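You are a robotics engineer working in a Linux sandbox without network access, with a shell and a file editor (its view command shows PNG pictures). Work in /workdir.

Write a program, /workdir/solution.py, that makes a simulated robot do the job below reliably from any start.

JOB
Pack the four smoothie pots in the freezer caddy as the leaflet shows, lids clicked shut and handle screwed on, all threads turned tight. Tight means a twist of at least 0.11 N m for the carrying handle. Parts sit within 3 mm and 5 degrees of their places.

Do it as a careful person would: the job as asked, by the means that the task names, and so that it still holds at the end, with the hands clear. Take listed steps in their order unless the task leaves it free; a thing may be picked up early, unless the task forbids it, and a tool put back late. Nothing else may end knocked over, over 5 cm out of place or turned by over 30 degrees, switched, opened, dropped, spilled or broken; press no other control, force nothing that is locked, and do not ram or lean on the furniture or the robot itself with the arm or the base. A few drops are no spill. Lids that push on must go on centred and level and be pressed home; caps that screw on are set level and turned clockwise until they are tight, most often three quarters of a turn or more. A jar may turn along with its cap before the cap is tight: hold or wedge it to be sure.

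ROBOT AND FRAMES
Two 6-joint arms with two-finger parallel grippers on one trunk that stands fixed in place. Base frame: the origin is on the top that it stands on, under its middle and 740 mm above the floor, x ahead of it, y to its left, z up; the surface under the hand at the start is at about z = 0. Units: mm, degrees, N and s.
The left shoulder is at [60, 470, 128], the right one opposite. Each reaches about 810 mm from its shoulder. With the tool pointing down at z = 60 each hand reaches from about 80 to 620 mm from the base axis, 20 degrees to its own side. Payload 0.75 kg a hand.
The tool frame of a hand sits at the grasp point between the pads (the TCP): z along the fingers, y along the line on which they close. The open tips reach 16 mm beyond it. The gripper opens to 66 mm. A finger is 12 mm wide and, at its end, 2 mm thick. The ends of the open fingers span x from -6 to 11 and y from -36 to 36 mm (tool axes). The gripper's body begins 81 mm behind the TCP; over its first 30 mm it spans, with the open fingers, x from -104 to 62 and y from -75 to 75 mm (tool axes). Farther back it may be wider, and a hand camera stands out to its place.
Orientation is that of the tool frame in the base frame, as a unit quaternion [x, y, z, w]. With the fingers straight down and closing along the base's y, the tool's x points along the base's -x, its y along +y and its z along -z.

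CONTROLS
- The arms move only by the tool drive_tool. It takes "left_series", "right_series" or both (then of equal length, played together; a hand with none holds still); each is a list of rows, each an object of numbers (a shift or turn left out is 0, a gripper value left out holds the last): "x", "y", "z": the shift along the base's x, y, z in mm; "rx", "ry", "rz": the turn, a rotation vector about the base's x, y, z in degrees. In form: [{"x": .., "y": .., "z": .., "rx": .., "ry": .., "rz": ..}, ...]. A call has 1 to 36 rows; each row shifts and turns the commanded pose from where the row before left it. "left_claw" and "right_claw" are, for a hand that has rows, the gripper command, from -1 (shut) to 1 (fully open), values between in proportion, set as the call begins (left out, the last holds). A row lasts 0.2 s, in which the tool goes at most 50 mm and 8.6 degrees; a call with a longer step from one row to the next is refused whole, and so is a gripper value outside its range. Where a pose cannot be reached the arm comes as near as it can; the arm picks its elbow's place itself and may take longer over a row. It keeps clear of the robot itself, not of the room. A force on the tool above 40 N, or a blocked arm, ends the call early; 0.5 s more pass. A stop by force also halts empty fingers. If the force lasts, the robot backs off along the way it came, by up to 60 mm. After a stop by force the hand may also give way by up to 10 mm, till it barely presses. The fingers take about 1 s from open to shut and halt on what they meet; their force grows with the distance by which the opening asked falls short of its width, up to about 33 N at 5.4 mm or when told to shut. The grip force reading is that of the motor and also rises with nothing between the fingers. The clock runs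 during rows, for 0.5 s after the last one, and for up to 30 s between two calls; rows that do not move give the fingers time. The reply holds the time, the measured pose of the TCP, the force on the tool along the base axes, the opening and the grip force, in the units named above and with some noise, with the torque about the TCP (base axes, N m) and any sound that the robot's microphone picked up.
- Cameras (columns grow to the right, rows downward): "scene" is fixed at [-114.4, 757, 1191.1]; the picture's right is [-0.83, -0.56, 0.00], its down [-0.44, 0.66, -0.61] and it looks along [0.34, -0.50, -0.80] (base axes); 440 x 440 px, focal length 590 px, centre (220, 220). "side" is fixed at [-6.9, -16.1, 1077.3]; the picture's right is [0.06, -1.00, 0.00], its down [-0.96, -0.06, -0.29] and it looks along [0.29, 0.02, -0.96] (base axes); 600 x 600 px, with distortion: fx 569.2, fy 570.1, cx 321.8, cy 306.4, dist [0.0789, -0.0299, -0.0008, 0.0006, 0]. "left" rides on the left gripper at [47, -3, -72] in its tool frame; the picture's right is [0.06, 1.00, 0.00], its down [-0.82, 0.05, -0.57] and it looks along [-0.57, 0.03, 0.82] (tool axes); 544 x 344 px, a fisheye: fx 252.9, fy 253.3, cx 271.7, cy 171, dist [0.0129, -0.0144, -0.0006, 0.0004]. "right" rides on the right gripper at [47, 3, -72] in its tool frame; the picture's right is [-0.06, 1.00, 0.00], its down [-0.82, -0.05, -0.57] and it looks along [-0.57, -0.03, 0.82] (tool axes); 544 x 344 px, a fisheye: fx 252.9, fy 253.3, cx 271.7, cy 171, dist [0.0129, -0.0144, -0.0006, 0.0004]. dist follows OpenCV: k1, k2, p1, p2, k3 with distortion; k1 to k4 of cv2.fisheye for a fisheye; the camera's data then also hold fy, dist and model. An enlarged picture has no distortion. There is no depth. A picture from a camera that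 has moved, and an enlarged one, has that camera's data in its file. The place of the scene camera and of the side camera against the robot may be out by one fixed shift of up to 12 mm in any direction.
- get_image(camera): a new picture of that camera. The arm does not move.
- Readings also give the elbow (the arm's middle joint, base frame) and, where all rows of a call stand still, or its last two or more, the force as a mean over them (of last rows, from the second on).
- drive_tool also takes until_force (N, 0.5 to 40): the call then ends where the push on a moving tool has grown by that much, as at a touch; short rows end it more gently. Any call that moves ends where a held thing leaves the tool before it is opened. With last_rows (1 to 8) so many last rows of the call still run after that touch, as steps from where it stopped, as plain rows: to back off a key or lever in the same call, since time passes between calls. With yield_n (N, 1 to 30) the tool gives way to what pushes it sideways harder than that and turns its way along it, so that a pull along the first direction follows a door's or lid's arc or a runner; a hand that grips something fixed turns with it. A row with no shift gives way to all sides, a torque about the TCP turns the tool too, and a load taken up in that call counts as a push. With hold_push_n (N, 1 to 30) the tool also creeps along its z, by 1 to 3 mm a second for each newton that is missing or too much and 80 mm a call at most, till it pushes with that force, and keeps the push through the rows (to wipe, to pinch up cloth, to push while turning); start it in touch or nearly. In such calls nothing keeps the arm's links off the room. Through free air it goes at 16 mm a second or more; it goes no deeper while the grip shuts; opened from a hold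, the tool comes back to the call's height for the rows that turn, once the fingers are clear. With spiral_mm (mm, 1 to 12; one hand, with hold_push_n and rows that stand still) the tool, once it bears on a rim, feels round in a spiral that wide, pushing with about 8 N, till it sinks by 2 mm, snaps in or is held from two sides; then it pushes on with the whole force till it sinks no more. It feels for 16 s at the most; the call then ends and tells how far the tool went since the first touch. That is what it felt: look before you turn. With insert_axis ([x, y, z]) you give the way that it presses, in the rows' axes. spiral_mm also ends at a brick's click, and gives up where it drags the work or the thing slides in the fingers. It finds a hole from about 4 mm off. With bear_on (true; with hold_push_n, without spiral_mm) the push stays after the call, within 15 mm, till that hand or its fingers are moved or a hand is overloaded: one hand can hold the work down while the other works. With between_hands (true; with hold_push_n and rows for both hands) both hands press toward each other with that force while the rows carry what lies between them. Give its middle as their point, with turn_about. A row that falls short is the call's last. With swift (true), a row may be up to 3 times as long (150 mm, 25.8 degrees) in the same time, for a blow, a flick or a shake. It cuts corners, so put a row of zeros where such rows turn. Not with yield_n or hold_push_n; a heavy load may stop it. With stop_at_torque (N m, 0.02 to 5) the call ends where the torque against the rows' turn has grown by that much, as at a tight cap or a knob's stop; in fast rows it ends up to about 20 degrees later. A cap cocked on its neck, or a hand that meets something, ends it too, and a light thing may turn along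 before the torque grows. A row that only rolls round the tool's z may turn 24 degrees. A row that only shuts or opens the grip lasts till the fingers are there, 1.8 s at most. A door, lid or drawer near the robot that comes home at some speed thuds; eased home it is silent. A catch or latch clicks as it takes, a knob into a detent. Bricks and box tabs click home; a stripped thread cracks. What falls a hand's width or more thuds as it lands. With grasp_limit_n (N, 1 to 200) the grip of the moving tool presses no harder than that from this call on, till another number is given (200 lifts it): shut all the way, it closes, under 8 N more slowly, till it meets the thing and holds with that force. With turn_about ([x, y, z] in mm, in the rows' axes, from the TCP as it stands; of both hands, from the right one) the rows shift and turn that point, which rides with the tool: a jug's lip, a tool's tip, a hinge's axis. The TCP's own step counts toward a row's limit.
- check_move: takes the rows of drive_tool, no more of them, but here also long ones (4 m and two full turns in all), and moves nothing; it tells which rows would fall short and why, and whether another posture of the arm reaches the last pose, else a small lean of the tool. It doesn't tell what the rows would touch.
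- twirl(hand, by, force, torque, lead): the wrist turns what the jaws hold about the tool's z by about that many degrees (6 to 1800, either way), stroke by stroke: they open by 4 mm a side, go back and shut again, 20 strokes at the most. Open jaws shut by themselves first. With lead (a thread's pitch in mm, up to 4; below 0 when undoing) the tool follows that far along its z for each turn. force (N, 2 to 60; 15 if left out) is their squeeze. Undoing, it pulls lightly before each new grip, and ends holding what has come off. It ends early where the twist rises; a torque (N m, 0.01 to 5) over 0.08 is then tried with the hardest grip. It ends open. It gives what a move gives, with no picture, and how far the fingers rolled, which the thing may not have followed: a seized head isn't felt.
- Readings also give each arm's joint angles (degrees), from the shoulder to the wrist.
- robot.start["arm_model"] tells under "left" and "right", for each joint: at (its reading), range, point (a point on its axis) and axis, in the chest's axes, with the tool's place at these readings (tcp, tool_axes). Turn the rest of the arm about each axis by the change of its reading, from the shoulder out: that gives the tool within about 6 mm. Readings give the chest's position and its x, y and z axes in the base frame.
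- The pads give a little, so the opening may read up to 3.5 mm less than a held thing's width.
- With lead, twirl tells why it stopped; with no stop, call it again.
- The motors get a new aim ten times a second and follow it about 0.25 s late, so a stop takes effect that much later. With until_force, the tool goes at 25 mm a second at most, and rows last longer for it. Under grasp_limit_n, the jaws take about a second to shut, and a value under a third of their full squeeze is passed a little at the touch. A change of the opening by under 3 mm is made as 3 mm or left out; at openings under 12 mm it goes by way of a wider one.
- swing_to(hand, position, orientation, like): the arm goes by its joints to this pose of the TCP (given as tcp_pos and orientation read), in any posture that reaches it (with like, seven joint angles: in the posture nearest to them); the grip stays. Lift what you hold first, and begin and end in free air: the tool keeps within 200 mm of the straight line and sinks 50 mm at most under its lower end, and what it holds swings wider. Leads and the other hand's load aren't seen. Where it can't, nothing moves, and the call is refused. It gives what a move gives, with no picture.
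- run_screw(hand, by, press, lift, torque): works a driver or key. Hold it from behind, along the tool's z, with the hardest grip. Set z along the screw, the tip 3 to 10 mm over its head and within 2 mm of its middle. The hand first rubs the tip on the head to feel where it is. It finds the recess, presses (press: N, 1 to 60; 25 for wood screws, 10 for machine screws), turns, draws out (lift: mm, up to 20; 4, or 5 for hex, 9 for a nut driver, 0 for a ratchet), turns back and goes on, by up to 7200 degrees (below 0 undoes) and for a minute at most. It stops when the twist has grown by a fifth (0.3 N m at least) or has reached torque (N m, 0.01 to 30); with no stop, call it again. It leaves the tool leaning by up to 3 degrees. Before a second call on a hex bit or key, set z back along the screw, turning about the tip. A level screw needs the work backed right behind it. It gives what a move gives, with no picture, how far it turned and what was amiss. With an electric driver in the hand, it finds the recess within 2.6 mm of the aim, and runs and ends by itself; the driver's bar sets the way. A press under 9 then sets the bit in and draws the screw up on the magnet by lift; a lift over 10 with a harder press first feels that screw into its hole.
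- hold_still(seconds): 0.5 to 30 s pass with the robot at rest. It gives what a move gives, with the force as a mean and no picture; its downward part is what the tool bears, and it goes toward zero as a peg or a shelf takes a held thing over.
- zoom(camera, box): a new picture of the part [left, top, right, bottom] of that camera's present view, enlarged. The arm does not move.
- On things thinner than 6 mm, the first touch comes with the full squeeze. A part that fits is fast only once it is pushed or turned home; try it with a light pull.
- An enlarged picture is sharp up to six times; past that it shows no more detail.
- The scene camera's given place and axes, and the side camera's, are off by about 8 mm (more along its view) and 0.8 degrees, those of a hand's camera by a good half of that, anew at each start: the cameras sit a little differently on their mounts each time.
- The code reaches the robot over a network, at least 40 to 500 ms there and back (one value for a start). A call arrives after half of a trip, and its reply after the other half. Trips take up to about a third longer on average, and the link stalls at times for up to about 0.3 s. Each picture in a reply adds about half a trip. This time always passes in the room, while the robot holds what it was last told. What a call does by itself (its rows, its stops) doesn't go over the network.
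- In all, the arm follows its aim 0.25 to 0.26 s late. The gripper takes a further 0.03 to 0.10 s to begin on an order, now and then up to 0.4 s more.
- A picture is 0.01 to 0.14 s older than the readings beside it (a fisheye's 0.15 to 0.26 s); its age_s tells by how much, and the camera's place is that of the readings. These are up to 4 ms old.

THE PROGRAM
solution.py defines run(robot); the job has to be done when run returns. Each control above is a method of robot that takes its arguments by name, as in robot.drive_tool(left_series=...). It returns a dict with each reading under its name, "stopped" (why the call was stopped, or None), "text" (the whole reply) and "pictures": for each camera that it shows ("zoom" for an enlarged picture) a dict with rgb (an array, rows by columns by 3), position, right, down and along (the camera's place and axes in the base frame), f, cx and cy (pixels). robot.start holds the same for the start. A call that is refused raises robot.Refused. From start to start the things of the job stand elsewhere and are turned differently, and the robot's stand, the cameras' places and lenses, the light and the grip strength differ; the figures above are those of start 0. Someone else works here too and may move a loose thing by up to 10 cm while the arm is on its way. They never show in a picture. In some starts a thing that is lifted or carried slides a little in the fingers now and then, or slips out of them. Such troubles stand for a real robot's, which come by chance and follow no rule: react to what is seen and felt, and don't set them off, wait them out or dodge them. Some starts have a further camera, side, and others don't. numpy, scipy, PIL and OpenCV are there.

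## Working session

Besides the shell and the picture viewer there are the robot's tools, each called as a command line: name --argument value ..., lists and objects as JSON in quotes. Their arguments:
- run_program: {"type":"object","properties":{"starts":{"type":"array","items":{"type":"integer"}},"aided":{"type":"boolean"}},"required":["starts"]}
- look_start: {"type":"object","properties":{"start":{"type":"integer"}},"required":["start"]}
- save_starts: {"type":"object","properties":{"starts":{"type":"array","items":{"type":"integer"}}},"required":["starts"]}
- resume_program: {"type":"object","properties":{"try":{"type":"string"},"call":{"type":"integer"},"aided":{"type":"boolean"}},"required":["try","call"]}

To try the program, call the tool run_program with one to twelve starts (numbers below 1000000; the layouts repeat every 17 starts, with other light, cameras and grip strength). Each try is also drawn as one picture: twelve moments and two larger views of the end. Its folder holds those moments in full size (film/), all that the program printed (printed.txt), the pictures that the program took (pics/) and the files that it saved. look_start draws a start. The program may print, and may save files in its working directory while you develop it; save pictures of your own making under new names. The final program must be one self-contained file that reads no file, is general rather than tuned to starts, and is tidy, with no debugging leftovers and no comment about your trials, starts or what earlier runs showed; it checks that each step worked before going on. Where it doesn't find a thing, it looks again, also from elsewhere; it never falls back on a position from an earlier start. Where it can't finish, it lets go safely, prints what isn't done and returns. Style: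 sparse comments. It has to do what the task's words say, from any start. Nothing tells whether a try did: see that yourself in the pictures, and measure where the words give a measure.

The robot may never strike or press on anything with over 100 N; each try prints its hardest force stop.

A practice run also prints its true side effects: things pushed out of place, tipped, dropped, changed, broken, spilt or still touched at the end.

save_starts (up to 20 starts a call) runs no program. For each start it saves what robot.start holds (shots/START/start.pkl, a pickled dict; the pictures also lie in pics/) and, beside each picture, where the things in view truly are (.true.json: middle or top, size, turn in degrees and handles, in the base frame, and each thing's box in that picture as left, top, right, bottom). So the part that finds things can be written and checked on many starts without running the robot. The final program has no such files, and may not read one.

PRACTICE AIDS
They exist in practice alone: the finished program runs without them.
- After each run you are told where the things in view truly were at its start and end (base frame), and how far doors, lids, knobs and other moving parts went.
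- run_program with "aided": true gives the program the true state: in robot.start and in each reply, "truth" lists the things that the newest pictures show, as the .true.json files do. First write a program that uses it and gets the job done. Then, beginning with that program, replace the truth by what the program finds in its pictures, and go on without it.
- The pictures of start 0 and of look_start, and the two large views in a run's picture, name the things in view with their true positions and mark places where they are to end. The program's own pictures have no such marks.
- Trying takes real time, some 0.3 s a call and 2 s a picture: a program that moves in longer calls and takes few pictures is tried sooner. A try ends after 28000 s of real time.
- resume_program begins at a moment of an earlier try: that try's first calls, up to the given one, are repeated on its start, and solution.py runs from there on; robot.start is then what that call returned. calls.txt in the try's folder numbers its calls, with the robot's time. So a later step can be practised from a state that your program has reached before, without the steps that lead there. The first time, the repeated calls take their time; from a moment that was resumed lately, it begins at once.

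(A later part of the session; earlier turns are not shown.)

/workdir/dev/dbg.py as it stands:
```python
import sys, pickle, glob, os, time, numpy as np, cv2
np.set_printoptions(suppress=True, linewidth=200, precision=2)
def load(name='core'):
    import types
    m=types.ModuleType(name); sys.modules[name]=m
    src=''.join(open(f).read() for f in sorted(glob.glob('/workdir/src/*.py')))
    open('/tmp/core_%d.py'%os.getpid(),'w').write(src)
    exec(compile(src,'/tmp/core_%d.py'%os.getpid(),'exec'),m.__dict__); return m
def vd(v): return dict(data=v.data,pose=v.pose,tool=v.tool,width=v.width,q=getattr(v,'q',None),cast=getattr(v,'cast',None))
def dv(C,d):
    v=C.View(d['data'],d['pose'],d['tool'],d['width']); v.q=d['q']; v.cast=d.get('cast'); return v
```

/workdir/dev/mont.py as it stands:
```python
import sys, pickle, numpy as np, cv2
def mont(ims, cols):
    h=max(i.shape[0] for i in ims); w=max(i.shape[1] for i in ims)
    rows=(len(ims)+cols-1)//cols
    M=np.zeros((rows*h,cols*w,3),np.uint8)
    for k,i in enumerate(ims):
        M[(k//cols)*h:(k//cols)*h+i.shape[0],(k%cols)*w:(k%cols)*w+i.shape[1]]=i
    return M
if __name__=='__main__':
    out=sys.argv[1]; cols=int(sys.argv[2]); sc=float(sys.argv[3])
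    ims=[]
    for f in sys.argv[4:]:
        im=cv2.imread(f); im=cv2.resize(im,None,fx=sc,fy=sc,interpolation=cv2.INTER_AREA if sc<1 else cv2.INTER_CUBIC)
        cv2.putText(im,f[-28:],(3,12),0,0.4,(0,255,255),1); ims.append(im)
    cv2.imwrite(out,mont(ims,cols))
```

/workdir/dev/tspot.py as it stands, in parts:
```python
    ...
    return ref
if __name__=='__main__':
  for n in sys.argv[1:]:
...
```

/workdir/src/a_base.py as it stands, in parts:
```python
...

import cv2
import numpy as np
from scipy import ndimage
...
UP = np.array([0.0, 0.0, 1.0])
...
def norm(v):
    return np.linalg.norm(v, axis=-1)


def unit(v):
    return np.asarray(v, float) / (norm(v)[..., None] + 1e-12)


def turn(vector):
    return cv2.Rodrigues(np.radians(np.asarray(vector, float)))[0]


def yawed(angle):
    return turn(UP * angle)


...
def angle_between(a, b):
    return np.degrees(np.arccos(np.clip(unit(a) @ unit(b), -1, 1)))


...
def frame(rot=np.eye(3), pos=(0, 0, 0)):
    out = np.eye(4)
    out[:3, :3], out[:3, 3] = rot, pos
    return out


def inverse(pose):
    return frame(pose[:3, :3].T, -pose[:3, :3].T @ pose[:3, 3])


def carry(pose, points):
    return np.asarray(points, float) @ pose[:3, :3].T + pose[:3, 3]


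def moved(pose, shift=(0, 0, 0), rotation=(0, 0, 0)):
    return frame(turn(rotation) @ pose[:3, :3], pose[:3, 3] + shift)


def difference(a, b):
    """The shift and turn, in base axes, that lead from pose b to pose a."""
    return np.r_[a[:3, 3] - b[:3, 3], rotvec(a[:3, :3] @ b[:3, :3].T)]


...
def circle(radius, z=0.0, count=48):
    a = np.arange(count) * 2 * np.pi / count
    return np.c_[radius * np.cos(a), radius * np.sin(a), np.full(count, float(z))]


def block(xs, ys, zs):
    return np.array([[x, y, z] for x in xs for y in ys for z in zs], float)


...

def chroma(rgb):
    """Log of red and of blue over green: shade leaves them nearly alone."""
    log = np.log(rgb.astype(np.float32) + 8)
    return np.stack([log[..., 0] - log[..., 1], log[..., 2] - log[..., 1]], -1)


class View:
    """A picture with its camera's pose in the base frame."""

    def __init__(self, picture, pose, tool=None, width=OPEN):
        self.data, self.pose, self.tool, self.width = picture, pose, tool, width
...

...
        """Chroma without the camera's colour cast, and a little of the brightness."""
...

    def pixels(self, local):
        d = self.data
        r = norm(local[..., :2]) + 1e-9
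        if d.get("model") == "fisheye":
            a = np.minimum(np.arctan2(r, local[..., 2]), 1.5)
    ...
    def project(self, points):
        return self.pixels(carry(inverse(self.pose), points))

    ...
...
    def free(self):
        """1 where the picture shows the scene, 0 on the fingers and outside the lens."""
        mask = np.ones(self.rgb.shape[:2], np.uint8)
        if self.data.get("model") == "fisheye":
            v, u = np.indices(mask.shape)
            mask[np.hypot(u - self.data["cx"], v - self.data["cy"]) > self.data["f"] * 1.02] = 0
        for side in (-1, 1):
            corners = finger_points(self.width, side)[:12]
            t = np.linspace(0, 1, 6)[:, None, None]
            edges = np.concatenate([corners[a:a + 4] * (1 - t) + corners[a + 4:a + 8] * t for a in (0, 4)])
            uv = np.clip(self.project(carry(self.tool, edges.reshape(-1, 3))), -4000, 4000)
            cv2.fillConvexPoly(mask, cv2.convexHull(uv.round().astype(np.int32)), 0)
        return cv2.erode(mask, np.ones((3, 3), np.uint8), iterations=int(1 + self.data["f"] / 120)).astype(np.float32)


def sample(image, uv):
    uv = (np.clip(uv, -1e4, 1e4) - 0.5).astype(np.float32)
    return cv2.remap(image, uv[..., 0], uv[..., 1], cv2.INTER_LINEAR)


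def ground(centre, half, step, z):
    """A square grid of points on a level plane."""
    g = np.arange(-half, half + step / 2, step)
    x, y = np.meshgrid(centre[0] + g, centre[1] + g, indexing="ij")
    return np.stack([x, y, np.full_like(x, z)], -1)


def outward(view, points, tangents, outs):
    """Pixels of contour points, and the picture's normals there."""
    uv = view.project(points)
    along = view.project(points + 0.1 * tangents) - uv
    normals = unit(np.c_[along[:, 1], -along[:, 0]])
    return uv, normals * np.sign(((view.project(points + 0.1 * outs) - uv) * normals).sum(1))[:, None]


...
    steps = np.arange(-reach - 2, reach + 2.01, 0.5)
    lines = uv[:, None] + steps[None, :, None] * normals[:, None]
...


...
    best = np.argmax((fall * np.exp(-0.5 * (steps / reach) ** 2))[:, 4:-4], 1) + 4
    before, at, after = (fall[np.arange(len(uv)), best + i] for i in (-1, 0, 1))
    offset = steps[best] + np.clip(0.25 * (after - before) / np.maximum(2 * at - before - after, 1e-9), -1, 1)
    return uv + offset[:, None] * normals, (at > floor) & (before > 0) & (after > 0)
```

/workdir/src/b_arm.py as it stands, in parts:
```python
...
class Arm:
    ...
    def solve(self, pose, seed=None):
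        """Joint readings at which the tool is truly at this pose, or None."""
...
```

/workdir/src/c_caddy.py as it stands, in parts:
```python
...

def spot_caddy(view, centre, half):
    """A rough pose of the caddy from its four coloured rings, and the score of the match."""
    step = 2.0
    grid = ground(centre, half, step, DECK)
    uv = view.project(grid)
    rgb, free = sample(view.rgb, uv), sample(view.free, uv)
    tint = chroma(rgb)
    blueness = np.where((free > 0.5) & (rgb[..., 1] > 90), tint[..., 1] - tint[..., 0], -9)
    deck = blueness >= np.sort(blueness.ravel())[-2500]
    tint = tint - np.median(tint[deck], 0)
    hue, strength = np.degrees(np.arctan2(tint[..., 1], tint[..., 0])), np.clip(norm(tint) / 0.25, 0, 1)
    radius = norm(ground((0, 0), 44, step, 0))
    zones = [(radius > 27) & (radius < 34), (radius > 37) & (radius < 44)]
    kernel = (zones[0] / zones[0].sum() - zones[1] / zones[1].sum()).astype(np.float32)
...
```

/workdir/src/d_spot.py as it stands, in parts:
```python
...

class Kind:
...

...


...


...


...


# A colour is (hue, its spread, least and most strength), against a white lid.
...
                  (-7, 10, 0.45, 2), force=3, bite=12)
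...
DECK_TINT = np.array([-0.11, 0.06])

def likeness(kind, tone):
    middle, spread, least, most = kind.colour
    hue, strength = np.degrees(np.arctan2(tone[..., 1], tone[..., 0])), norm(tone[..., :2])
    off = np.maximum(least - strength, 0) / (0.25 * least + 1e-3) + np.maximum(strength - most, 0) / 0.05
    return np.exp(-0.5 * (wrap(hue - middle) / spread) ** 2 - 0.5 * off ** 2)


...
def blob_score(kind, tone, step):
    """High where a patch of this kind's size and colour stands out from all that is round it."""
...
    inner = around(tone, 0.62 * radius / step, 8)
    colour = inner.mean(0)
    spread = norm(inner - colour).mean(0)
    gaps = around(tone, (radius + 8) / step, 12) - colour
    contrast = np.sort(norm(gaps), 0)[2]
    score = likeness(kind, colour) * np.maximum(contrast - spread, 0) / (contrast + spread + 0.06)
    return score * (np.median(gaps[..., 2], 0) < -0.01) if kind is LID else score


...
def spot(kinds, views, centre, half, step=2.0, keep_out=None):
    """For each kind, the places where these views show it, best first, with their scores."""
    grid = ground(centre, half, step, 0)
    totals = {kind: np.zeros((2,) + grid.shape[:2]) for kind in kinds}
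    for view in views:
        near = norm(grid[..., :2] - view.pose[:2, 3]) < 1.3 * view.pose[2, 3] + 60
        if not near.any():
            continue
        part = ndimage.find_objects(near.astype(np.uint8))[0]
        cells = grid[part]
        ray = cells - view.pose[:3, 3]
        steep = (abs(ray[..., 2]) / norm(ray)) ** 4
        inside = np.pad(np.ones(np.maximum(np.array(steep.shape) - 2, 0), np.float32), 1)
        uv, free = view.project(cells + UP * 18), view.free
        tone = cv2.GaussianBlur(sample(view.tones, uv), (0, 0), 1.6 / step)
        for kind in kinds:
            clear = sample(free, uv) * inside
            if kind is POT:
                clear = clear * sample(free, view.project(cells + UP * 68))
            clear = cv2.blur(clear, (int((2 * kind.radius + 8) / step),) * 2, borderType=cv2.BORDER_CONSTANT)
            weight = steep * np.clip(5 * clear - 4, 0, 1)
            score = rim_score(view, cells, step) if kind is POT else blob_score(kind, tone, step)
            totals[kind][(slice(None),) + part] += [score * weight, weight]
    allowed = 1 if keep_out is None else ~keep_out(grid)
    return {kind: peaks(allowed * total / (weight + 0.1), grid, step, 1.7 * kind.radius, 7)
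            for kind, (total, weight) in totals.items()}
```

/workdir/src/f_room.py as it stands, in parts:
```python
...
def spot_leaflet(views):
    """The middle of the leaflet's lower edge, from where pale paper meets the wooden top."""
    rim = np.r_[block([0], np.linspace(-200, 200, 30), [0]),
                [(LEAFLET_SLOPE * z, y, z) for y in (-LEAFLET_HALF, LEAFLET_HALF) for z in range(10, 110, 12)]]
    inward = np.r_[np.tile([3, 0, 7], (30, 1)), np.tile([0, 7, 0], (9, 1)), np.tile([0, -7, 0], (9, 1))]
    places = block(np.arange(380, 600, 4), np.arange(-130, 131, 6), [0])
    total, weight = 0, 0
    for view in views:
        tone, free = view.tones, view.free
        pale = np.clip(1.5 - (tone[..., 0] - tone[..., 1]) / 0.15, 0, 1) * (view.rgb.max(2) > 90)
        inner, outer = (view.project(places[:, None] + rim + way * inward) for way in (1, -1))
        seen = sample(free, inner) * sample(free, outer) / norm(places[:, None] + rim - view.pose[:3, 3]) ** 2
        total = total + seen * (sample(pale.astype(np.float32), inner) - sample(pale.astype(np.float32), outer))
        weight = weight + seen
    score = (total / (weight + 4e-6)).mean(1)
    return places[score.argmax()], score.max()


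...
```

View /workdir/dev/m1.png

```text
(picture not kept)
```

```bash
cd /workdir; python - <<'E'
s=open('src/a_base.py').read()
s=s.replace('''import cv2
''','''from functools import cached_property

import cv2
''',1)
s=s.replace('''    def free(self):
        """1 where''','''    @cached_property
    def free(self):
        """1 where''')
s=s.replace('''        self.rgb = picture.get("rgb")
''','''        self.rgb, self.cast = picture.get("rgb"), np.zeros(2)

    @cached_property
    def tones(self):
        """Chroma without the camera's colour cast, and a little of the brightness."""
        brightness = np.log(self.rgb[..., 1:2].astype(np.float32) + 8)
        return np.concatenate([chroma(self.rgb) - self.cast, 0.3 * brightness], -1).astype(np.float32)
''')
s=s.replace('''class View:''','''def chroma(rgb):
    """Log of red and of blue over green: shade leaves them nearly alone."""
    log = np.log(rgb.astype(np.float32) + 8)
    return np.stack([log[..., 0] - log[..., 1], log[..., 2] - log[..., 1]], -1)


class View:''')
a=s.index('def find_edges')
s=s[:a]+'''def slopes(image, free, uv, normals, reach, blur=0.9):
    """Along each normal: how fast a grey image falls, or a colour image changes."""
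    steps = np.arange(-reach - 2, reach + 2.01, 0.5)
    lines = uv[:, None] + steps[None, :, None] * normals[:, None]
    fall = -2 * ndimage.gaussian_filter1d(sample(image, lines), 2 * blur, axis=1, order=1, mode="nearest")
    if fall.ndim == 3:
        fall = norm(fall)
    return steps, fall * (ndimage.minimum_filter1d(sample(free, lines), 9, axis=1) > 0.99)


def find_edges(image, free, uv, normals, reach, floor, blur=0.9):
    """Follows each normal to the best edge nearby; gives the points and which are sound."""
    steps, fall = slopes(image, free, uv, normals, reach, blur)
    best = np.argmax((fall * np.exp(-0.5 * (steps / reach) ** 2))[:, 4:-4], 1) + 4
    before, at, after = (fall[np.arange(len(uv)), best + i] for i in (-1, 0, 1))
    offset = steps[best] + np.clip(0.25 * (after - before) / np.maximum(2 * at - before - after, 1e-9), -1, 1)
    return uv + offset[:, None] * normals, (at > floor) & (before > 0) & (after > 0)
'''
open('src/a_base.py','w').write(s)
s=open('src/c_caddy.py').read()
a=s.index('def chroma'); b=s.index('def spot_caddy'); s=s[:a]+s[b:]
s=s.replace('.free()','.free'); open('src/c_caddy.py','w').write(s)
s=open('src/f_room.py').read().replace('tones(view.rgb, view.cast), view.free()','view.tones, view.free'); open('src/f_room.py','w').write(s)
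s=open('src/d_spot.py').read()
s=s.replace('view.free()','view.free').replace('tones(view.rgb, view.cast)','view.tones')
a=s.index('class Kind'); b=s.index('def likeness')
s=s[:a]+'''class Kind:
    """A kind of part: its convex pieces as clouds of points, its colour, and how it is gripped."""

    def __init__(self, name, pieces, colour=None, force=8.0, bite=4.0, square=False):
        self.name, self.pieces, self.colour = name, pieces, colour
        self.force, self.bite, self.square = force, bite, square
        self.cloud = np.concatenate(pieces)
        self.radius, self.half = self.cloud[:, 0].max(), self.cloud[:, 2].max()


def lathe(*rings):
    return np.concatenate([circle(radius, z) for radius, z in rings])


def drum(width, height, low=1.5, high=1.5):
    r, h = width / 2, height / 2
    return [lathe((r - low, -h), (r, low - h), (r, h - high), (r - high, h))]


def cube(width, rounding):
    corners = block(*[(-1, 1)] * 3) * (width / 2 - rounding)
    return [(corners[:, None] + rounding * unit(block(*[(-1, 0, 1)] * 3))).reshape(-1, 3)]


# A colour is (hue, its spread, least and most strength), against a white lid.
POT = Kind("pot", drum(53, 62, 0, 0), force=12, bite=18)
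LID = Kind("lid", drum(59, 12, 0), (0, 1000, 0, 0.06), force=15, bite=6)
BLOCKS = {"green": Kind("spinach block", drum(41, 22), (-131, 12, 0.3, 2)),
          "orange": Kind("carrot block", drum(41, 22), (-51, 10, 0.45, 2)),
          "pink": Kind("raspberry block", drum(41, 22), (20, 10, 0.3, 2)),
          "purple": Kind("blueberry block", drum(41, 22), (56, 12, 0.3, 2))}
BANANA = Kind("banana", drum(28, 24), (-78, 18, 0.12, 0.3), force=3, bite=6)
STRAWBERRY = Kind("strawberry", [lathe((10, -13.5), (13.3, -9.5), (14, -5), (12.5, 1), (9, 7.5), (5, 12), (1, 13.5))],
                  (-7, 10, 0.45, 2), force=3, bite=12)
FRUIT = {"green": BANANA,
         "orange": Kind("mango", cube(22, 2), (-78, 9, 0.35, 2), force=3, bite=6, square=True),
         "pink": STRAWBERRY,
         "purple": Kind("kiwi", drum(32, 18), (-104, 9, 0.45, 2), force=3, bite=5)}
HANDLE = Kind("handle", [lathe((14, 48), (16, 45), (16, 27), (6, 21)), lathe((6, 21), (6, -28)),
                         lathe((6, -28), (8.5, -34), (8.5, -48))], (118, 18, 0.4, 2))
DECK_TINT = np.array([-0.11, 0.06])


'''+s[b:]
s=s.replace("radius = min(kind.radius, 0.92 * kind.radius if kind.sides > 4 else 12)","radius = max(0.92 * kind.radius, 12)")
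open('src/d_spot.py','w').write(s)
E
cat > src/e_fit.py <<'E'


# ---------------------------------------------------------------- measuring things

POT_INSIDE = 24.0
POT_FLOOR = 2.5


def outline(kind, pose, view):
    """Points of the part, in its own frame, that show as edges; their pixels and normals."""
    camera = inverse(view.pose) @ pose
    hulls, found = [], []
    for piece in kind.pieces:
        uv = view.pixels(carry(camera, piece))
        order = cv2.convexHull(uv.astype(np.float32), returnPoints=False)[:, 0]
        hulls.append((piece[order], uv[order]))
    for points, uv in hulls:
        sides = np.roll(uv, -1, 0) - uv
        ends = np.r_[0, np.cumsum(norm(sides) + 1e-9)]
        marks = (np.arange(64) + 0.5) / 64 * ends[-1]
        i = np.searchsorted(ends, marks) - 1
        share = ((marks - ends[i]) / np.diff(ends)[i])[:, None]
        points = points[i] * (1 - share) + np.roll(points, -1, 0)[i] * share
        at = view.pixels(carry(camera, points))
        normals = unit(np.c_[sides[i, 1], -sides[i, 0]])
        normals *= np.sign(((at - uv.mean(0)) * normals).sum(1))[:, None]
        shown = np.ones(len(at), bool)
        for _, other in hulls:
            if other is not uv:
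                border = other.astype(np.float32)
                shown &= [cv2.pointPolygonTest(border, tuple(map(float, p)), True) < -2 for p in at]
        found.append((points[shown], at[shown], normals[shown]))
    if kind is POT:
        ring = circle(1, 0, 32)
        for radius, z in ((kind.radius, kind.half), (POT_INSIDE, kind.half), (POT_INSIDE, POT_FLOOR - kind.half)):
            points, away = ring * radius + UP * z, ring @ pose[:3, :3].T
            found.append((points, *outward(view, carry(pose, points), np.cross(pose[:3, 2], away), away)))
    return [np.concatenate(part) for part in zip(*found)]


def edge_image(kind, view):
    """The picture as this kind's edges show best in it."""
    weights = (0.5, 0.5, 2.0) if kind is POT else (1, 1, 1.2) if kind in (LID, BANANA) else (1, 1, 0.5)
    return cv2.GaussianBlur(view.tones * np.float32(weights), (0, 0), 0.9)


def scale_at(view, point):
    """Pixels to a millimetre."""
    return view.data["f"] / norm(point - view.pose[:3, 3])


def slide(kind, view, image, pose, reach):
    """Shifts the part across the line of sight, by up to reach mm, to where its outline suits best."""
    _, uv, normals = outline(kind, pose, view)
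    scale = scale_at(view, pose[:3, 3])
    steps, change = slopes(image, view.free, uv, normals, 1.5 * reach * scale, max(0.9, 0.25 * scale))
    change = ndimage.gaussian_filter1d(change / (change + (0.008 if kind is POT else 0.02)), scale, axis=1)
    shifts = ground((0, 0), reach, 0.5, 0)[..., :2].reshape(-1, 2)
    cells = np.clip(((shifts * scale @ normals.T - steps[0]) * 2).round().astype(int), 0, len(steps) - 1)
    best = shifts[(change[np.arange(len(uv)), cells].mean(1) - 0.02 * (norm(shifts) / reach) ** 2).argmax()]
    return moved(pose, view.pose[:3, :2] @ best)


def fit(kind, views, pose, spread=(10, 10, 10, 20, 20, 20), axes=np.eye(3), reaches=(3, 2, 1.2, 0.7, 0.5), search=0):
    """The part's pose as the views show it, and the share of its outline that agrees.

    spread tells how far the pose may be off, in mm and degrees along and about the axes.
    """
    images, first = [edge_image(kind, view) for view in views], pose
    if search:
        pose = slide(kind, views[-1], images[-1], pose, search)
    for reach in reaches:
        matches, count = [], 0
        for view, image in zip(views, images):
            points, uv, normals = outline(kind, pose, view)
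            scale = scale_at(view, pose[:3, 3])
            edge, good = find_edges(image, view.free, uv, normals, max(reach * scale, 2), 0.003 if kind is POT else 0.008,
                                    max(0.9, reach * scale / 8))
            count += (sample(view.free, uv[None]) > 0.99).sum()
            matches.append((view, points[good], edge[good], normals[good] / scale))
        if sum(len(m[1]) for m in matches) < 15:
            return first, 0.0

        def misfit(v):
            trial = moved(pose, v[:3], v[3:])
            return np.concatenate([((view.project(carry(trial, points)) - edge) * normals).sum(1)
                                   for view, points, edge, normals in matches])

        v = np.zeros(6)
        jac = np.array([misfit(0.05 * e) - misfit(v) for e in np.eye(6)]).T / 0.05
        hold = np.kron(np.eye(2), axes.T) / np.array(spread)[:, None]
        start, drift = misfit(v), hold @ difference(pose, first)
        for soft in reach * np.array([1, 0.6, 0.4, 0.3, 0.25, 0.25]):
            weight = 1 / (1 + ((start + jac @ v) / soft) ** 2) / (0.3 + 0.25 * reach) ** 2
            v = -np.linalg.solve(jac.T * weight @ jac + hold.T @ hold, jac.T * weight @ start + hold.T @ drift)
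        gaps, pose = misfit(v), moved(pose, v[:3], v[3:])
    return pose, float(np.exp(-0.5 * (gaps / 0.25) ** 2).sum() / max(count, 30))
E
cat > dev/vis.py <<'E'
import sys; sys.path.insert(0,'/workdir/dev')
from dbg import *
from mont import mont
C=load(); globals().update({k:v for k,v in C.__dict__.items() if not k.startswith('__')})
KINDS={k.name:k for k in [POT,LID,HANDLE,*BLOCKS.values(),*FRUIT.values()]}
def draw(kind,pose,v,size=300,txt='',im=None):
    im=v.rgb[...,::-1].copy() if im is None else im
    for p in outline(kind,pose,v)[1]: cv2.circle(im,(int((p[0]-.5)*16),int((p[1]-.5)*16)),22,(0,255,255) if kind.name not in('mango','banana') else (255,0,0),-1,cv2.LINE_AA,4)
    if size: im=cv2.resize(im,(size,size*im.shape[0]//im.shape[1]),interpolation=cv2.INTER_AREA); cv2.putText(im,txt,(2,12),0,.42,(0,255,255))
    return im
def datasets():
    for f in sorted(glob.glob('/workdir/runs/01[01]_start*/data.pkl')): yield f.split('_start')[1].split('/')[0],pickle.load(open(f,'rb'))
def truth_of(D,name,at):
    T=[t for t in D['truth'] if name in t['name'] and not(name=='pot' and 'lid' in t['name']) and norm((t['centre']+D['shift']-at)[:2])<20]
    return T[0] if T else None
E
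cat > dev/tfit.py <<'E'
from vis import *
ims=[]
for n,D in datasets():
    s=''
    for name,at,vs in D['close']:
        if name=='handle' or not vs: continue
        k=KINDS[name]; vs=[dv(C,d) for d in vs]; t=truth_of(D,name,at); t0=time.time()
        hyps=[frame(yawed(a),at) for a in((0,30,60) if k.square else (0,))]
        p1,s1=max((fit(k,vs[:1],h,search=8) for h in hyps),key=lambda r:r[1])
        p2,s2=fit(k,vs,p1); p3,s3=fit(k,vs[1:],p1,search=4)
        tl=lambda p:angle_between(p[:3,2],UP)
        bad=t is not None and abs(tl(p2)-t['tilt'])>2.5 or s2<.6 or norm(p3[:3,3]-p2[:3,3])>1.2 or abs(tl(p1)-tl(p2))>4
        if bad:
            print(n,'%-9s'%name[:9],'score %.2f %.2f %.2f'%(s1,s2,s3),'tilt %.1f %.1f %.1f'%(tl(p1),tl(p2),tl(p3)),t and t['tilt'],'d1',p1[:3,3]-p2[:3,3],'d3',p3[:3,3]-p2[:3,3],'z',t and round(p2[2,3]-t['centre'][2],1))
            ims+=[draw(k,p2,v,230,n+name) for v in vs]
        s+=' %s %.2f/%.1f'%(name[:3],s2,p2[2,3]-t['centre'][2] if t else 99)
    print(n,s)
cv2.imwrite('/workdir/dev/m1.png',mont(ims[:48],8))
E
cd dev; time python tfit.py
```

```text
13 lid       score 0.99 0.71 0.99 tilt 0.6 2.0 0.6 0 d1 [0.19 0.37 1.32] d3 [-1.05  0.25  1.17] z -0.1
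13 pot       score 0.87 0.55 0.82 tilt 0.1 0.2 0.5 0 d1 [-0.15  0.22  0.19] d3 [ 0.3  -0.26  0.02] z -0.8
13 spinach b score 0.60 0.46 0.63 tilt 17.2 24.3 30.4 24 d1 [-3.08  2.04  6.17] d3 [-1.16 -1.11  2.43] z -1.7
13 raspberry score 0.95 0.59 0.93 tilt 1.2 0.6 1.4 0 d1 [-0.05 -0.   -0.86] d3 [ 0.62  0.77 -0.58] z -0.3
13 banana    score 0.29 0.30 0.15 tilt 4.5 2.1 2.3 90 d1 [-0.64  0.01  1.96] d3 [ 0.35  2.42 -7.41] z -7.1
13 mango     score 0.92 0.65 0.85 tilt 1.8 3.3 1.0 0 d1 [ 1.36  0.6  -4.92] d3 [ 1.01  2.43 -2.78] z -1.5
13 strawberr score 0.79 0.68 0.61 tilt 6.7 0.9 3.6 0 d1 [-0.29  0.83  0.82] d3 [-0.17 -0.31  0.57] z -0.7
13  lid 0.71/0.9 lid 0.78/0.9 lid 0.71/-0.1 lid 0.67/99.0 pot 0.70/-0.4 pot 0.80/-0.9 pot 0.77/-0.9 pot 0.55/-0.8 spi 0.46/-1.7 car 0.68/-0.2 ras 0.59/-0.3 blu 0.72/-0.9 ban 0.30/-7.1 man 0.65/-1.5 str 0.68/-0.7 kiw 0.88/-0.4
9 lid       score 0.97 0.66 0.99 tilt 0.6 2.0 0.7 0 d1 [0.08 0.26 1.71] d3 [-0.69  0.71  1.19] z 0.9
9 pot       score 0.87 0.60 0.82 tilt 0.4 0.7 0.6 0 d1 [-0.12 -0.39 -0.4 ] d3 [ 0.38  0.1  -0.59] z 0.8
9 carrot bl score 0.68 0.57 0.60 tilt 10.9 21.1 13.7 18 d1 [-1.38 -0.64  1.49] d3 [ 0.27 -0.56 -1.  ] z 0.3
9 mango     score 0.92 0.68 0.95 tilt 0.7 3.5 1.6 0 d1 [ 1.36  0.34 -3.72] d3 [ 0.14  2.71 -2.97] z -1.5
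9 strawberr score 0.71 0.61 0.57 tilt 4.3 12.4 13.5 130 d1 [-2.42  1.11  4.88] d3 [ 0.91  0.34 -1.16] z 3.5
9  lid 0.75/1.6 lid 0.66/0.9 lid 0.65/99.0 lid 0.90/1.5 pot 0.64/1.4 pot 0.62/0.9 pot 0.75/0.8 pot 0.60/0.8 spi 0.68/-1.1 car 0.57/0.3 ras 0.78/-1.0 blu 0.67/-0.7 ban 0.78/-0.1 man 0.68/-1.5 str 0.61/3.5 kiw 0.77/-0.5
15 pot       score 0.32 0.38 0.32 tilt 2.2 9.9 8.2 15 d1 [ 2.63  1.18 -0.25] d3 [-1.31 -0.19  0.32] z 1.0
15 pot       score 0.89 0.57 0.77 tilt 0.3 0.7 0.7 0 d1 [-0.21 -0.5  -0.5 ] d3 [ 0.61 -0.03 -1.05] z 1.3
15 pot       score 0.87 0.58 0.81 tilt 0.4 0.9 0.6 0 d1 [-0.24 -0.69 -0.93] d3 [ 0.81 -0.12 -1.11] z 1.5
15 spinach b score 0.92 0.66 0.91 tilt 0.6 1.3 1.4 0 d1 [ 0.73  0.01 -1.33] d3 [ 0.13  0.92 -0.88] z -1.2
15 carrot bl score 0.94 0.72 0.95 tilt 0.4 0.8 1.7 0 d1 [ 0.26  0.01 -0.52] d3 [ 0.18  0.99 -0.79] z -1.0
15 raspberry score 0.85 0.72 0.85 tilt 12.7 17.4 20.0 20 d1 [-0.13  0.66 -1.3 ] d3 [-0.38 -0.08  0.41] z -2.2
15 blueberry score 0.60 0.45 0.63 tilt 17.6 10.8 39.2 23 d1 [-2.08  0.86  6.4 ] d3 [-0.16 -1.89  1.41] z -1.1
15 banana    score 0.96 0.84 0.96 tilt 0.7 1.1 0.1 0 d1 [ 0.28  0.06 -0.67] d3 [-0.64  0.58 -0.95] z -0.2
15 mango     score 0.62 0.62 0.63 tilt 1.6 22.7 18.4 26 d1 [ 2.28  0.83 -2.1 ] d3 [-0.31  1.06 -1.52] z -1.9
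15 strawberr score 0.81 0.68 0.72 tilt 8.7 7.5 4.2 0 d1 [-0.02  1.41  2.  ] d3 [ 0.08 -0.01  0.12] z -0.8
15 kiwi      score 0.93 0.69 0.93 tilt 0.9 0.8 0.5 0 d1 [ 0.86  0.21 -1.89] d3 [-0.07  0.75 -1.  ] z -0.4
15  lid 0.65/0.4 lid 0.88/1.4 lid 0.70/99.0 lid 0.86/1.3 pot 0.38/1.0 pot 0.57/1.3 pot 0.58/1.5 pot 0.61/0.8 spi 0.66/-1.2 car 0.72/-1.0 ras 0.72/-2.2 blu 0.45/-1.1 ban 0.84/-0.2 man 0.62/-1.9 str 0.68/-0.8 kiw 0.69/-0.4
16 lid       score 0.98 0.68 0.99 tilt 0.4 1.9 0.7 0 d1 [-0.17  0.5   1.31] d3 [-0.74 -0.6   1.09] z -0.2
16 lid       score 0.99 0.62 0.99 tilt 0.5 1.9 0.6 None d1 [0.23 0.85 1.86] d3 [-0.76  0.11  1.02] z None
16 pot       score 0.33 0.35 0.30 tilt 3.3 4.1 3.9 16 d1 [0.58 0.11 0.33] d3 [-2.16 -1.98 -2.76] z 1.9
16 pot       score 0.90 0.59 0.80 tilt 0.2 0.2 0.4 0 d1 [-0.07  0.3  -0.21] d3 [ 0.14 -0.15  0.12] z -0.5
16 spinach b score 0.92 0.62 0.92 tilt 1.2 2.9 1.7 0 d1 [ 0.7   0.13 -1.5 ] d3 [ 0.16  1.63 -1.28] z -1.1
16 carrot bl score 0.91 0.59 0.90 tilt 1.9 2.2 1.2 0 d1 [ 0.46  0.09 -0.86] d3 [-0.03  1.35 -1.5 ] z -0.8
16 raspberry score 0.92 0.56 0.92 tilt 1.7 2.4 1.7 0 d1 [ 0.5   0.04 -1.  ] d3 [ 0.08  1.33 -1.35] z -1.0
16 blueberry score 0.55 0.59 0.84 tilt 11.4 16.0 19.2 19 d1 [-2.03  0.59  4.89] d3 [ 0.57  1.   -0.96] z -2.7
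16 mango     score 0.82 0.60 0.80 tilt 3.8 7.6 2.8 0 d1 [ 1.72 -0.01 -4.21] d3 [ 0.12  1.6  -1.81] z -2.6
16 strawberr score 0.78 0.74 0.75 tilt 9.0 3.6 3.1 0 d1 [ 0.8   0.98 -0.91] d3 [ 0.48  0.56 -0.75] z -1.0
16 kiwi      score 0.94 0.70 0.93 tilt 1.0 1.3 0.7 0 d1 [ 0.7  -0.03 -1.56] d3 [ 0.33  1.12 -1.43] z -1.5
16  lid 0.68/-0.2 lid 0.62/99.0 lid 0.75/0.2 lid 0.63/-0.2 pot 0.35/1.9 pot 0.59/-0.5 pot 0.67/-0.2 pot 0.80/-0.4 spi 0.62/-1.1 car 0.59/-0.8 ras 0.56/-1.0 blu 0.59/-2.7 ban 0.82/-0.7 man 0.60/-2.6 str 0.74/-1.0 kiw 0.70/-1.5
19 lid       score 0.69 0.40 0.59 tilt 8.7 10.9 7.7 0 d1 [ 0.63 -0.73 -2.82] d3 [ 0.71  1.09 -2.05] z 2.3
19 carrot bl score 0.87 0.73 0.82 tilt 21.5 22.8 20.0 19 d1 [ 0.62 -0.   -1.99] d3 [ 0.27  0.93 -1.04] z -0.7
19 mango     score 0.80 0.63 0.84 tilt 6.0 8.1 4.1 0 d1 [ 1.48  0.11 -4.56] d3 [ 0.18  1.32 -1.38] z -2.1
19 strawberr score 0.79 0.65 0.76 tilt 7.1 1.3 2.6 0 d1 [-1.44 -0.05  2.2 ] d3 [ 0.35  0.39 -0.52] z -0.6
19  lid 0.84/-0.3 lid 0.40/2.3 lid 0.84/0.7 lid 0.87/99.0 pot 0.77/-0.5 pot 0.78/-0.4 pot 0.79/-0.6 pot 0.81/-0.4 spi 0.69/-1.1 car 0.73/-0.7 ras 0.83/-0.8 blu 0.73/-0.8 ban 0.92/-0.1 man 0.63/-2.1 str 0.65/-0.6 kiw 0.90/-0.7
6 lid       score 0.99 0.50 0.99 tilt 0.7 1.7 0.7 0 d1 [ 0.03 -0.39  1.34] d3 [-0.52  0.4   0.69] z 1.3
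6 lid       score 0.99 0.64 0.99 tilt 0.4 2.6 0.8 None d1 [0.26 0.18 1.65] d3 [-0.45  0.48  1.07] z None
6 pot       score 0.86 0.55 0.78 tilt 0.4 0.4 0.6 0 d1 [-0.15 -0.46 -0.35] d3 [ 0.4   0.28 -0.8 ] z 0.9
6 pot       score 0.89 0.56 0.85 tilt 0.3 0.8 0.6 0 d1 [-0.33 -0.47 -0.38] d3 [ 0.55  0.06 -0.94] z 0.7
6 pot       score 0.91 0.55 0.83 tilt 0.4 0.5 0.6 0 d1 [-0.19 -0.29  0.06] d3 [ 0.21  0.27 -0.58] z 0.5
6 pot       score 0.92 0.56 0.85 tilt 0.3 0.3 0.5 0 d1 [-0.16 -0.25  0.02] d3 [ 0.23  0.32 -0.54] z 0.4
6 spinach b score 0.98 0.91 0.94 tilt 14.2 22.6 23.0 23 d1 [-1.16 -0.62 -0.17] d3 [ 0.13  0.29 -0.54] z -0.7
6 carrot bl score 0.91 0.65 0.94 tilt 0.8 2.1 1.6 0 d1 [ 0.34 -0.17 -0.77] d3 [ 0.51  0.81 -0.86] z -1.6
6 banana    score 0.44 0.33 0.51 tilt 23.3 31.4 31.0 90 d1 [ 0.9  -0.19 -3.13] d3 [ 4.84  0.91 -6.64] z 3.1
6 mango     score 0.90 0.62 0.92 tilt 1.8 2.5 1.3 0 d1 [ 1.74  0.75 -5.31] d3 [ 0.13  2.97 -3.82] z -0.6
6 strawberr score 0.81 0.65 0.69 tilt 6.4 1.3 2.1 0 d1 [-0.58  0.73  1.49] d3 [ 0.59  0.47 -0.78] z -1.4
6 kiwi      score 0.93 0.78 0.91 tilt 0.5 1.1 0.7 0 d1 [ 0.56 -0.13 -1.32] d3 [ 0.35  0.72 -0.99] z -0.9
6  lid 0.50/1.3 lid 0.83/2.6 lid 0.62/0.7 lid 0.64/99.0 pot 0.55/0.9 pot 0.56/0.7 pot 0.55/0.5 pot 0.56/0.4 spi 0.91/-0.7 car 0.65/-1.6 ras 0.70/-0.8 blu 0.72/-1.5 ban 0.33/3.1 man 0.62/-0.6 str 0.65/-1.4 kiw 0.78/-0.9
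real	0m8.072s
user	0m7.509s
sys	0m0.532s
```

```bash
cd /workdir/dev; cat > shape.py <<'E'
from vis import *
from scipy.spatial import ConvexHull
def hulld(uv,pts):
    h=uv[cv2.convexHull(uv.astype(np.float32),returnPoints=False)[:,0]]; e=np.roll(h,-1,0)-h; n=unit(np.c_[e[:,1],-e[:,0]]); n*=np.sign(((h-h.mean(0))*n).sum(1))[:,None]
    ok=norm(e)>1e-3
    return ((pts[:,None]-h[ok])*n[ok]).sum(-1).max(1)
def shapefit(names,build,x0,inst=None,upright=True,iters=2):
    I=[]
    for n,D in datasets():
        for name,at,vs in D['close']:
            t=truth_of(D,name,at)
            if name in names and len(vs)==2 and (inst is None and t and t['tilt']==0): I.append([KINDS[name],[dv(C,d) for d in vs],frame(pos=at),t['centre'][2]])
    I=(inst or I)[:10]; x=np.array(x0,float)
    for it in range(iters):
        E=[]
        for i in I:
            k=i[0]; k.pieces=build(x); vs=i[1]
            if it==0 and inst is None: i[2]=max((fit(k,vs[:1],moved(i[2],rotation=UP*a),search=8,spread=(9,9,9,1,1,20)) for a in((0,30,60) if k.square else (0,))),key=lambda r:r[1])[0]
            i[2],s=fit(k,vs,i[2],spread=(9,9,9,.3,.3,20) if upright else (9,9,9,20,20,20)); e=[]
            for v in vs:
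                p,s=fit(k,[v],i[2]); _,uv,nm=outline(k,p,v); sc=scale_at(v,p[:3,3])
                if k is POT: uv,nm=uv[:64],nm[:64]
                ed,g=find_edges(edge_image(k,v),v.free,uv,nm,.8*sc,.004); e.append((ed[g],sc))
            E.append(e)
        def f(w):
            pcs=build(w[:len(x)]); r=[(w[:len(x)]-x0)*.1]
            for i,e,u in zip(I,E,w[len(x):].reshape(-1,9)):
                p=moved(i[2],u[:3],u[3:6]); r.append(u[6:]/.25*.3); r.append(u[3:6]*.02)
                if upright: r.append(p[:2,2]*57*.6)
                for j,(v,(ed,sc)) in enumerate(zip(i[1],e)):
                    q=moved(p,u[6:]*(j-.5)); r.append(np.min([hulld(v.project(carry(q,pc)),ed) for pc in pcs],0)/sc)
            return np.concatenate(r)
        R=least_squares(f,np.r_[x,np.zeros(9*len(I))],loss='soft_l1',f_scale=.15,max_nfev=8,diff_step=None); x=R.x[:len(x)]
        for i,u in zip(I,R.x[len(x):].reshape(-1,9)): i[2]=moved(i[2],u[:3],u[3:6])
    print(names,x,'rms',np.median(abs(R.fun)).round(3),'dz',np.mean([i[2][2,3]-i[3] for i in I]).round(2),flush=True); return x,I
if __name__=='__main__':
    dr=lambda x:drum(x[0],x[1],x[2],x[3])
    shapefit(['lid'],dr,[59,12,.3,1.5]); shapefit(['pot'],lambda x:[lathe((x[0]/2,-x[2]/2),(x[1]/2,x[2]/2))],[53,53,62])
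    shapefit(['spinach block','carrot block','raspberry block'],dr,[41,22,1.5,1.5]); shapefit(['kiwi'],dr,[32,18,1.5,1.5]); shapefit(['banana'],dr,[28,24,1.5,1.5])
    shapefit(['mango'],lambda x:cube(*x),[22,2])
E
time python shape.py
```

```text
['lid'] [59.32 12.34 -0.04  1.34] rms 0.028 dz 0.25
['pot'] [53.   53.07 60.83] rms 0.035 dz 0.76
['spinach block', 'carrot block', 'raspberry block'] [40.83 22.13  1.38  2.64] rms 0.048 dz 0.05
['kiwi'] [31.75 18.63  0.88  2.52] rms 0.054 dz -0.13
['banana'] [27.86 24.1   1.4   1.79] rms 0.043 dz 0.14
['mango'] [21.46  2.24] rms 0.092 dz -0.57
real	0m29.900s
user	0m36.193s
sys	0m0.417s
```

```bash
cd /workdir/dev; cat > shape2.py <<'E'
from shape import *
ims=[]
k=STRAWBERRY; zs=[-13.5,-10,-6,-2,2,6,10,12.5]
bs=lambda x:[lathe(*zip(x[:8],zs),(1.,x[8]))]
x0=[10,13,14,13.5,12,10,7,4,13.5]; k.pieces=bs(x0); I=[]
for n,D in datasets():
    for name,at,vs in D['close']:
        if name=='strawberry':
            vs=[dv(C,d) for d in vs]; t=truth_of(D,name,at)
            hy=[frame(pos=at)] if t['tilt']==0 else [frame(yawed(a)@turn([0,130,0]),np.r_[at[:2],11]) for a in range(0,360,45)]
            r=[fit(k,vs,fit(k,vs[:1],h,search=8)[0],spread=(9,9,9)+((.3,.3,20) if t['tilt']==0 else (20,20,20))) for h in hy]; print(n,[round(s,2) for _,s in r])
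            p,s=max(r,key=lambda r:r[1]); I.append([k,vs,p,t['centre'][2]])
x,I=shapefit(['strawberry'],bs,x0,I,False,3)
for i in I: print(angle_between(i[2][:3,2],UP).round(1),i[2][2,3]-i[3]); 
for i in I[:2]: ims+=[draw(k,i[2],v,360) for v in i[1]]
k=HANDLE
bh=lambda x:[lathe((x[0]-x[1],48),(x[0],48-x[1]),(x[0],x[2]),(x[3],x[4])),lathe((x[3],x[4]),(x[3],x[5])),lathe((x[3],x[5]),(x[6],x[7]),(x[6],x[8]))]
x0=[16,3,27,6,21,-28,8.5,-34,-48]; I=[]
for n,D in datasets():
    for name,at,vs in D['close']:
        if name=='handle':
            vs=[dv(C,d) for d in vs]; v=vs[0]
            g=np.array([[np.r_[at[:2],12]+yawed(a)@[r,0,0] for r in range(18,84,4)] for a in range(0,360,3)])
            a=3*ndimage.uniform_filter1d(likeness(k,sample(v.tones,v.project(g))).mean(1),3,mode='wrap').argmax()
            h=frame(yawed(a)@turn([0,-85,0]),np.r_[at[:2],18]+yawed(a)@[36,0,0])
            p,s=fit(k,vs[:1],h,search=8,reaches=(6,4,3,2,1.2,.7,.5)); p,s2=fit(k,vs,p); print(n,a,s,s2,p[:3,3],angle_between(p[:3,2],UP)); I.append([k,vs,p,0])
x,I=shapefit(['handle'],bh,x0,I,False,3)
for i in I: ims+=[draw(k,i[2],v,360) for v in i[1]]
cv2.imwrite('m1.png',mont(ims,4))
E
time python shape2.py
```

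```text
13 [0.66]
9 [0.54, 0.6, 0.53, 0.51, 0.52, 0.66, 0.67, 0.68]
15 [0.66]
16 [0.77]
19 [0.67]
6 [0.72]
['strawberry'] [ 9.85 12.83 14.21 13.65 12.04  9.8   6.54  3.59 13.6 ] rms 0.103 dz -0.62
1.2 -0.3174233710158454
125.1 1.5302886799918038
4.2 -0.9525003388427145
0.8 -1.766140658687391
0.2 -0.5913680735640838
0.5 -1.6437320848408348
13 318 0.3329794184348304 0.3556495421923265 [280.24 295.46  24.91] 86.04217934659842
9 102 0.2614210060484265 0.1895182424844419 [237.45 332.77   8.19] 84.62050381007336
15 219 0.4032321418660194 0.36579546291553927 [419.26 346.71  25.65] 93.5998447757036
16 330 0.3202936105389039 0.20798434921751716 [470.45 432.48  31.36] 78.17597385175304
19 156 0.4689681690073527 0.2758287085589626 [582.16 529.57  35.06] 96.2581157008455
6 12 0.4528934974722599 0.30226145025991463 [437.5  353.62  22.4 ] 81.1126111203508
['handle'] [ 17.41   2.35  28.99   6.6   21.76 -30.01   9.49 -35.69 -51.14] rms 0.221 dz 20.11
real	0m19.603s
user	0m22.983s
sys	0m0.282s
```

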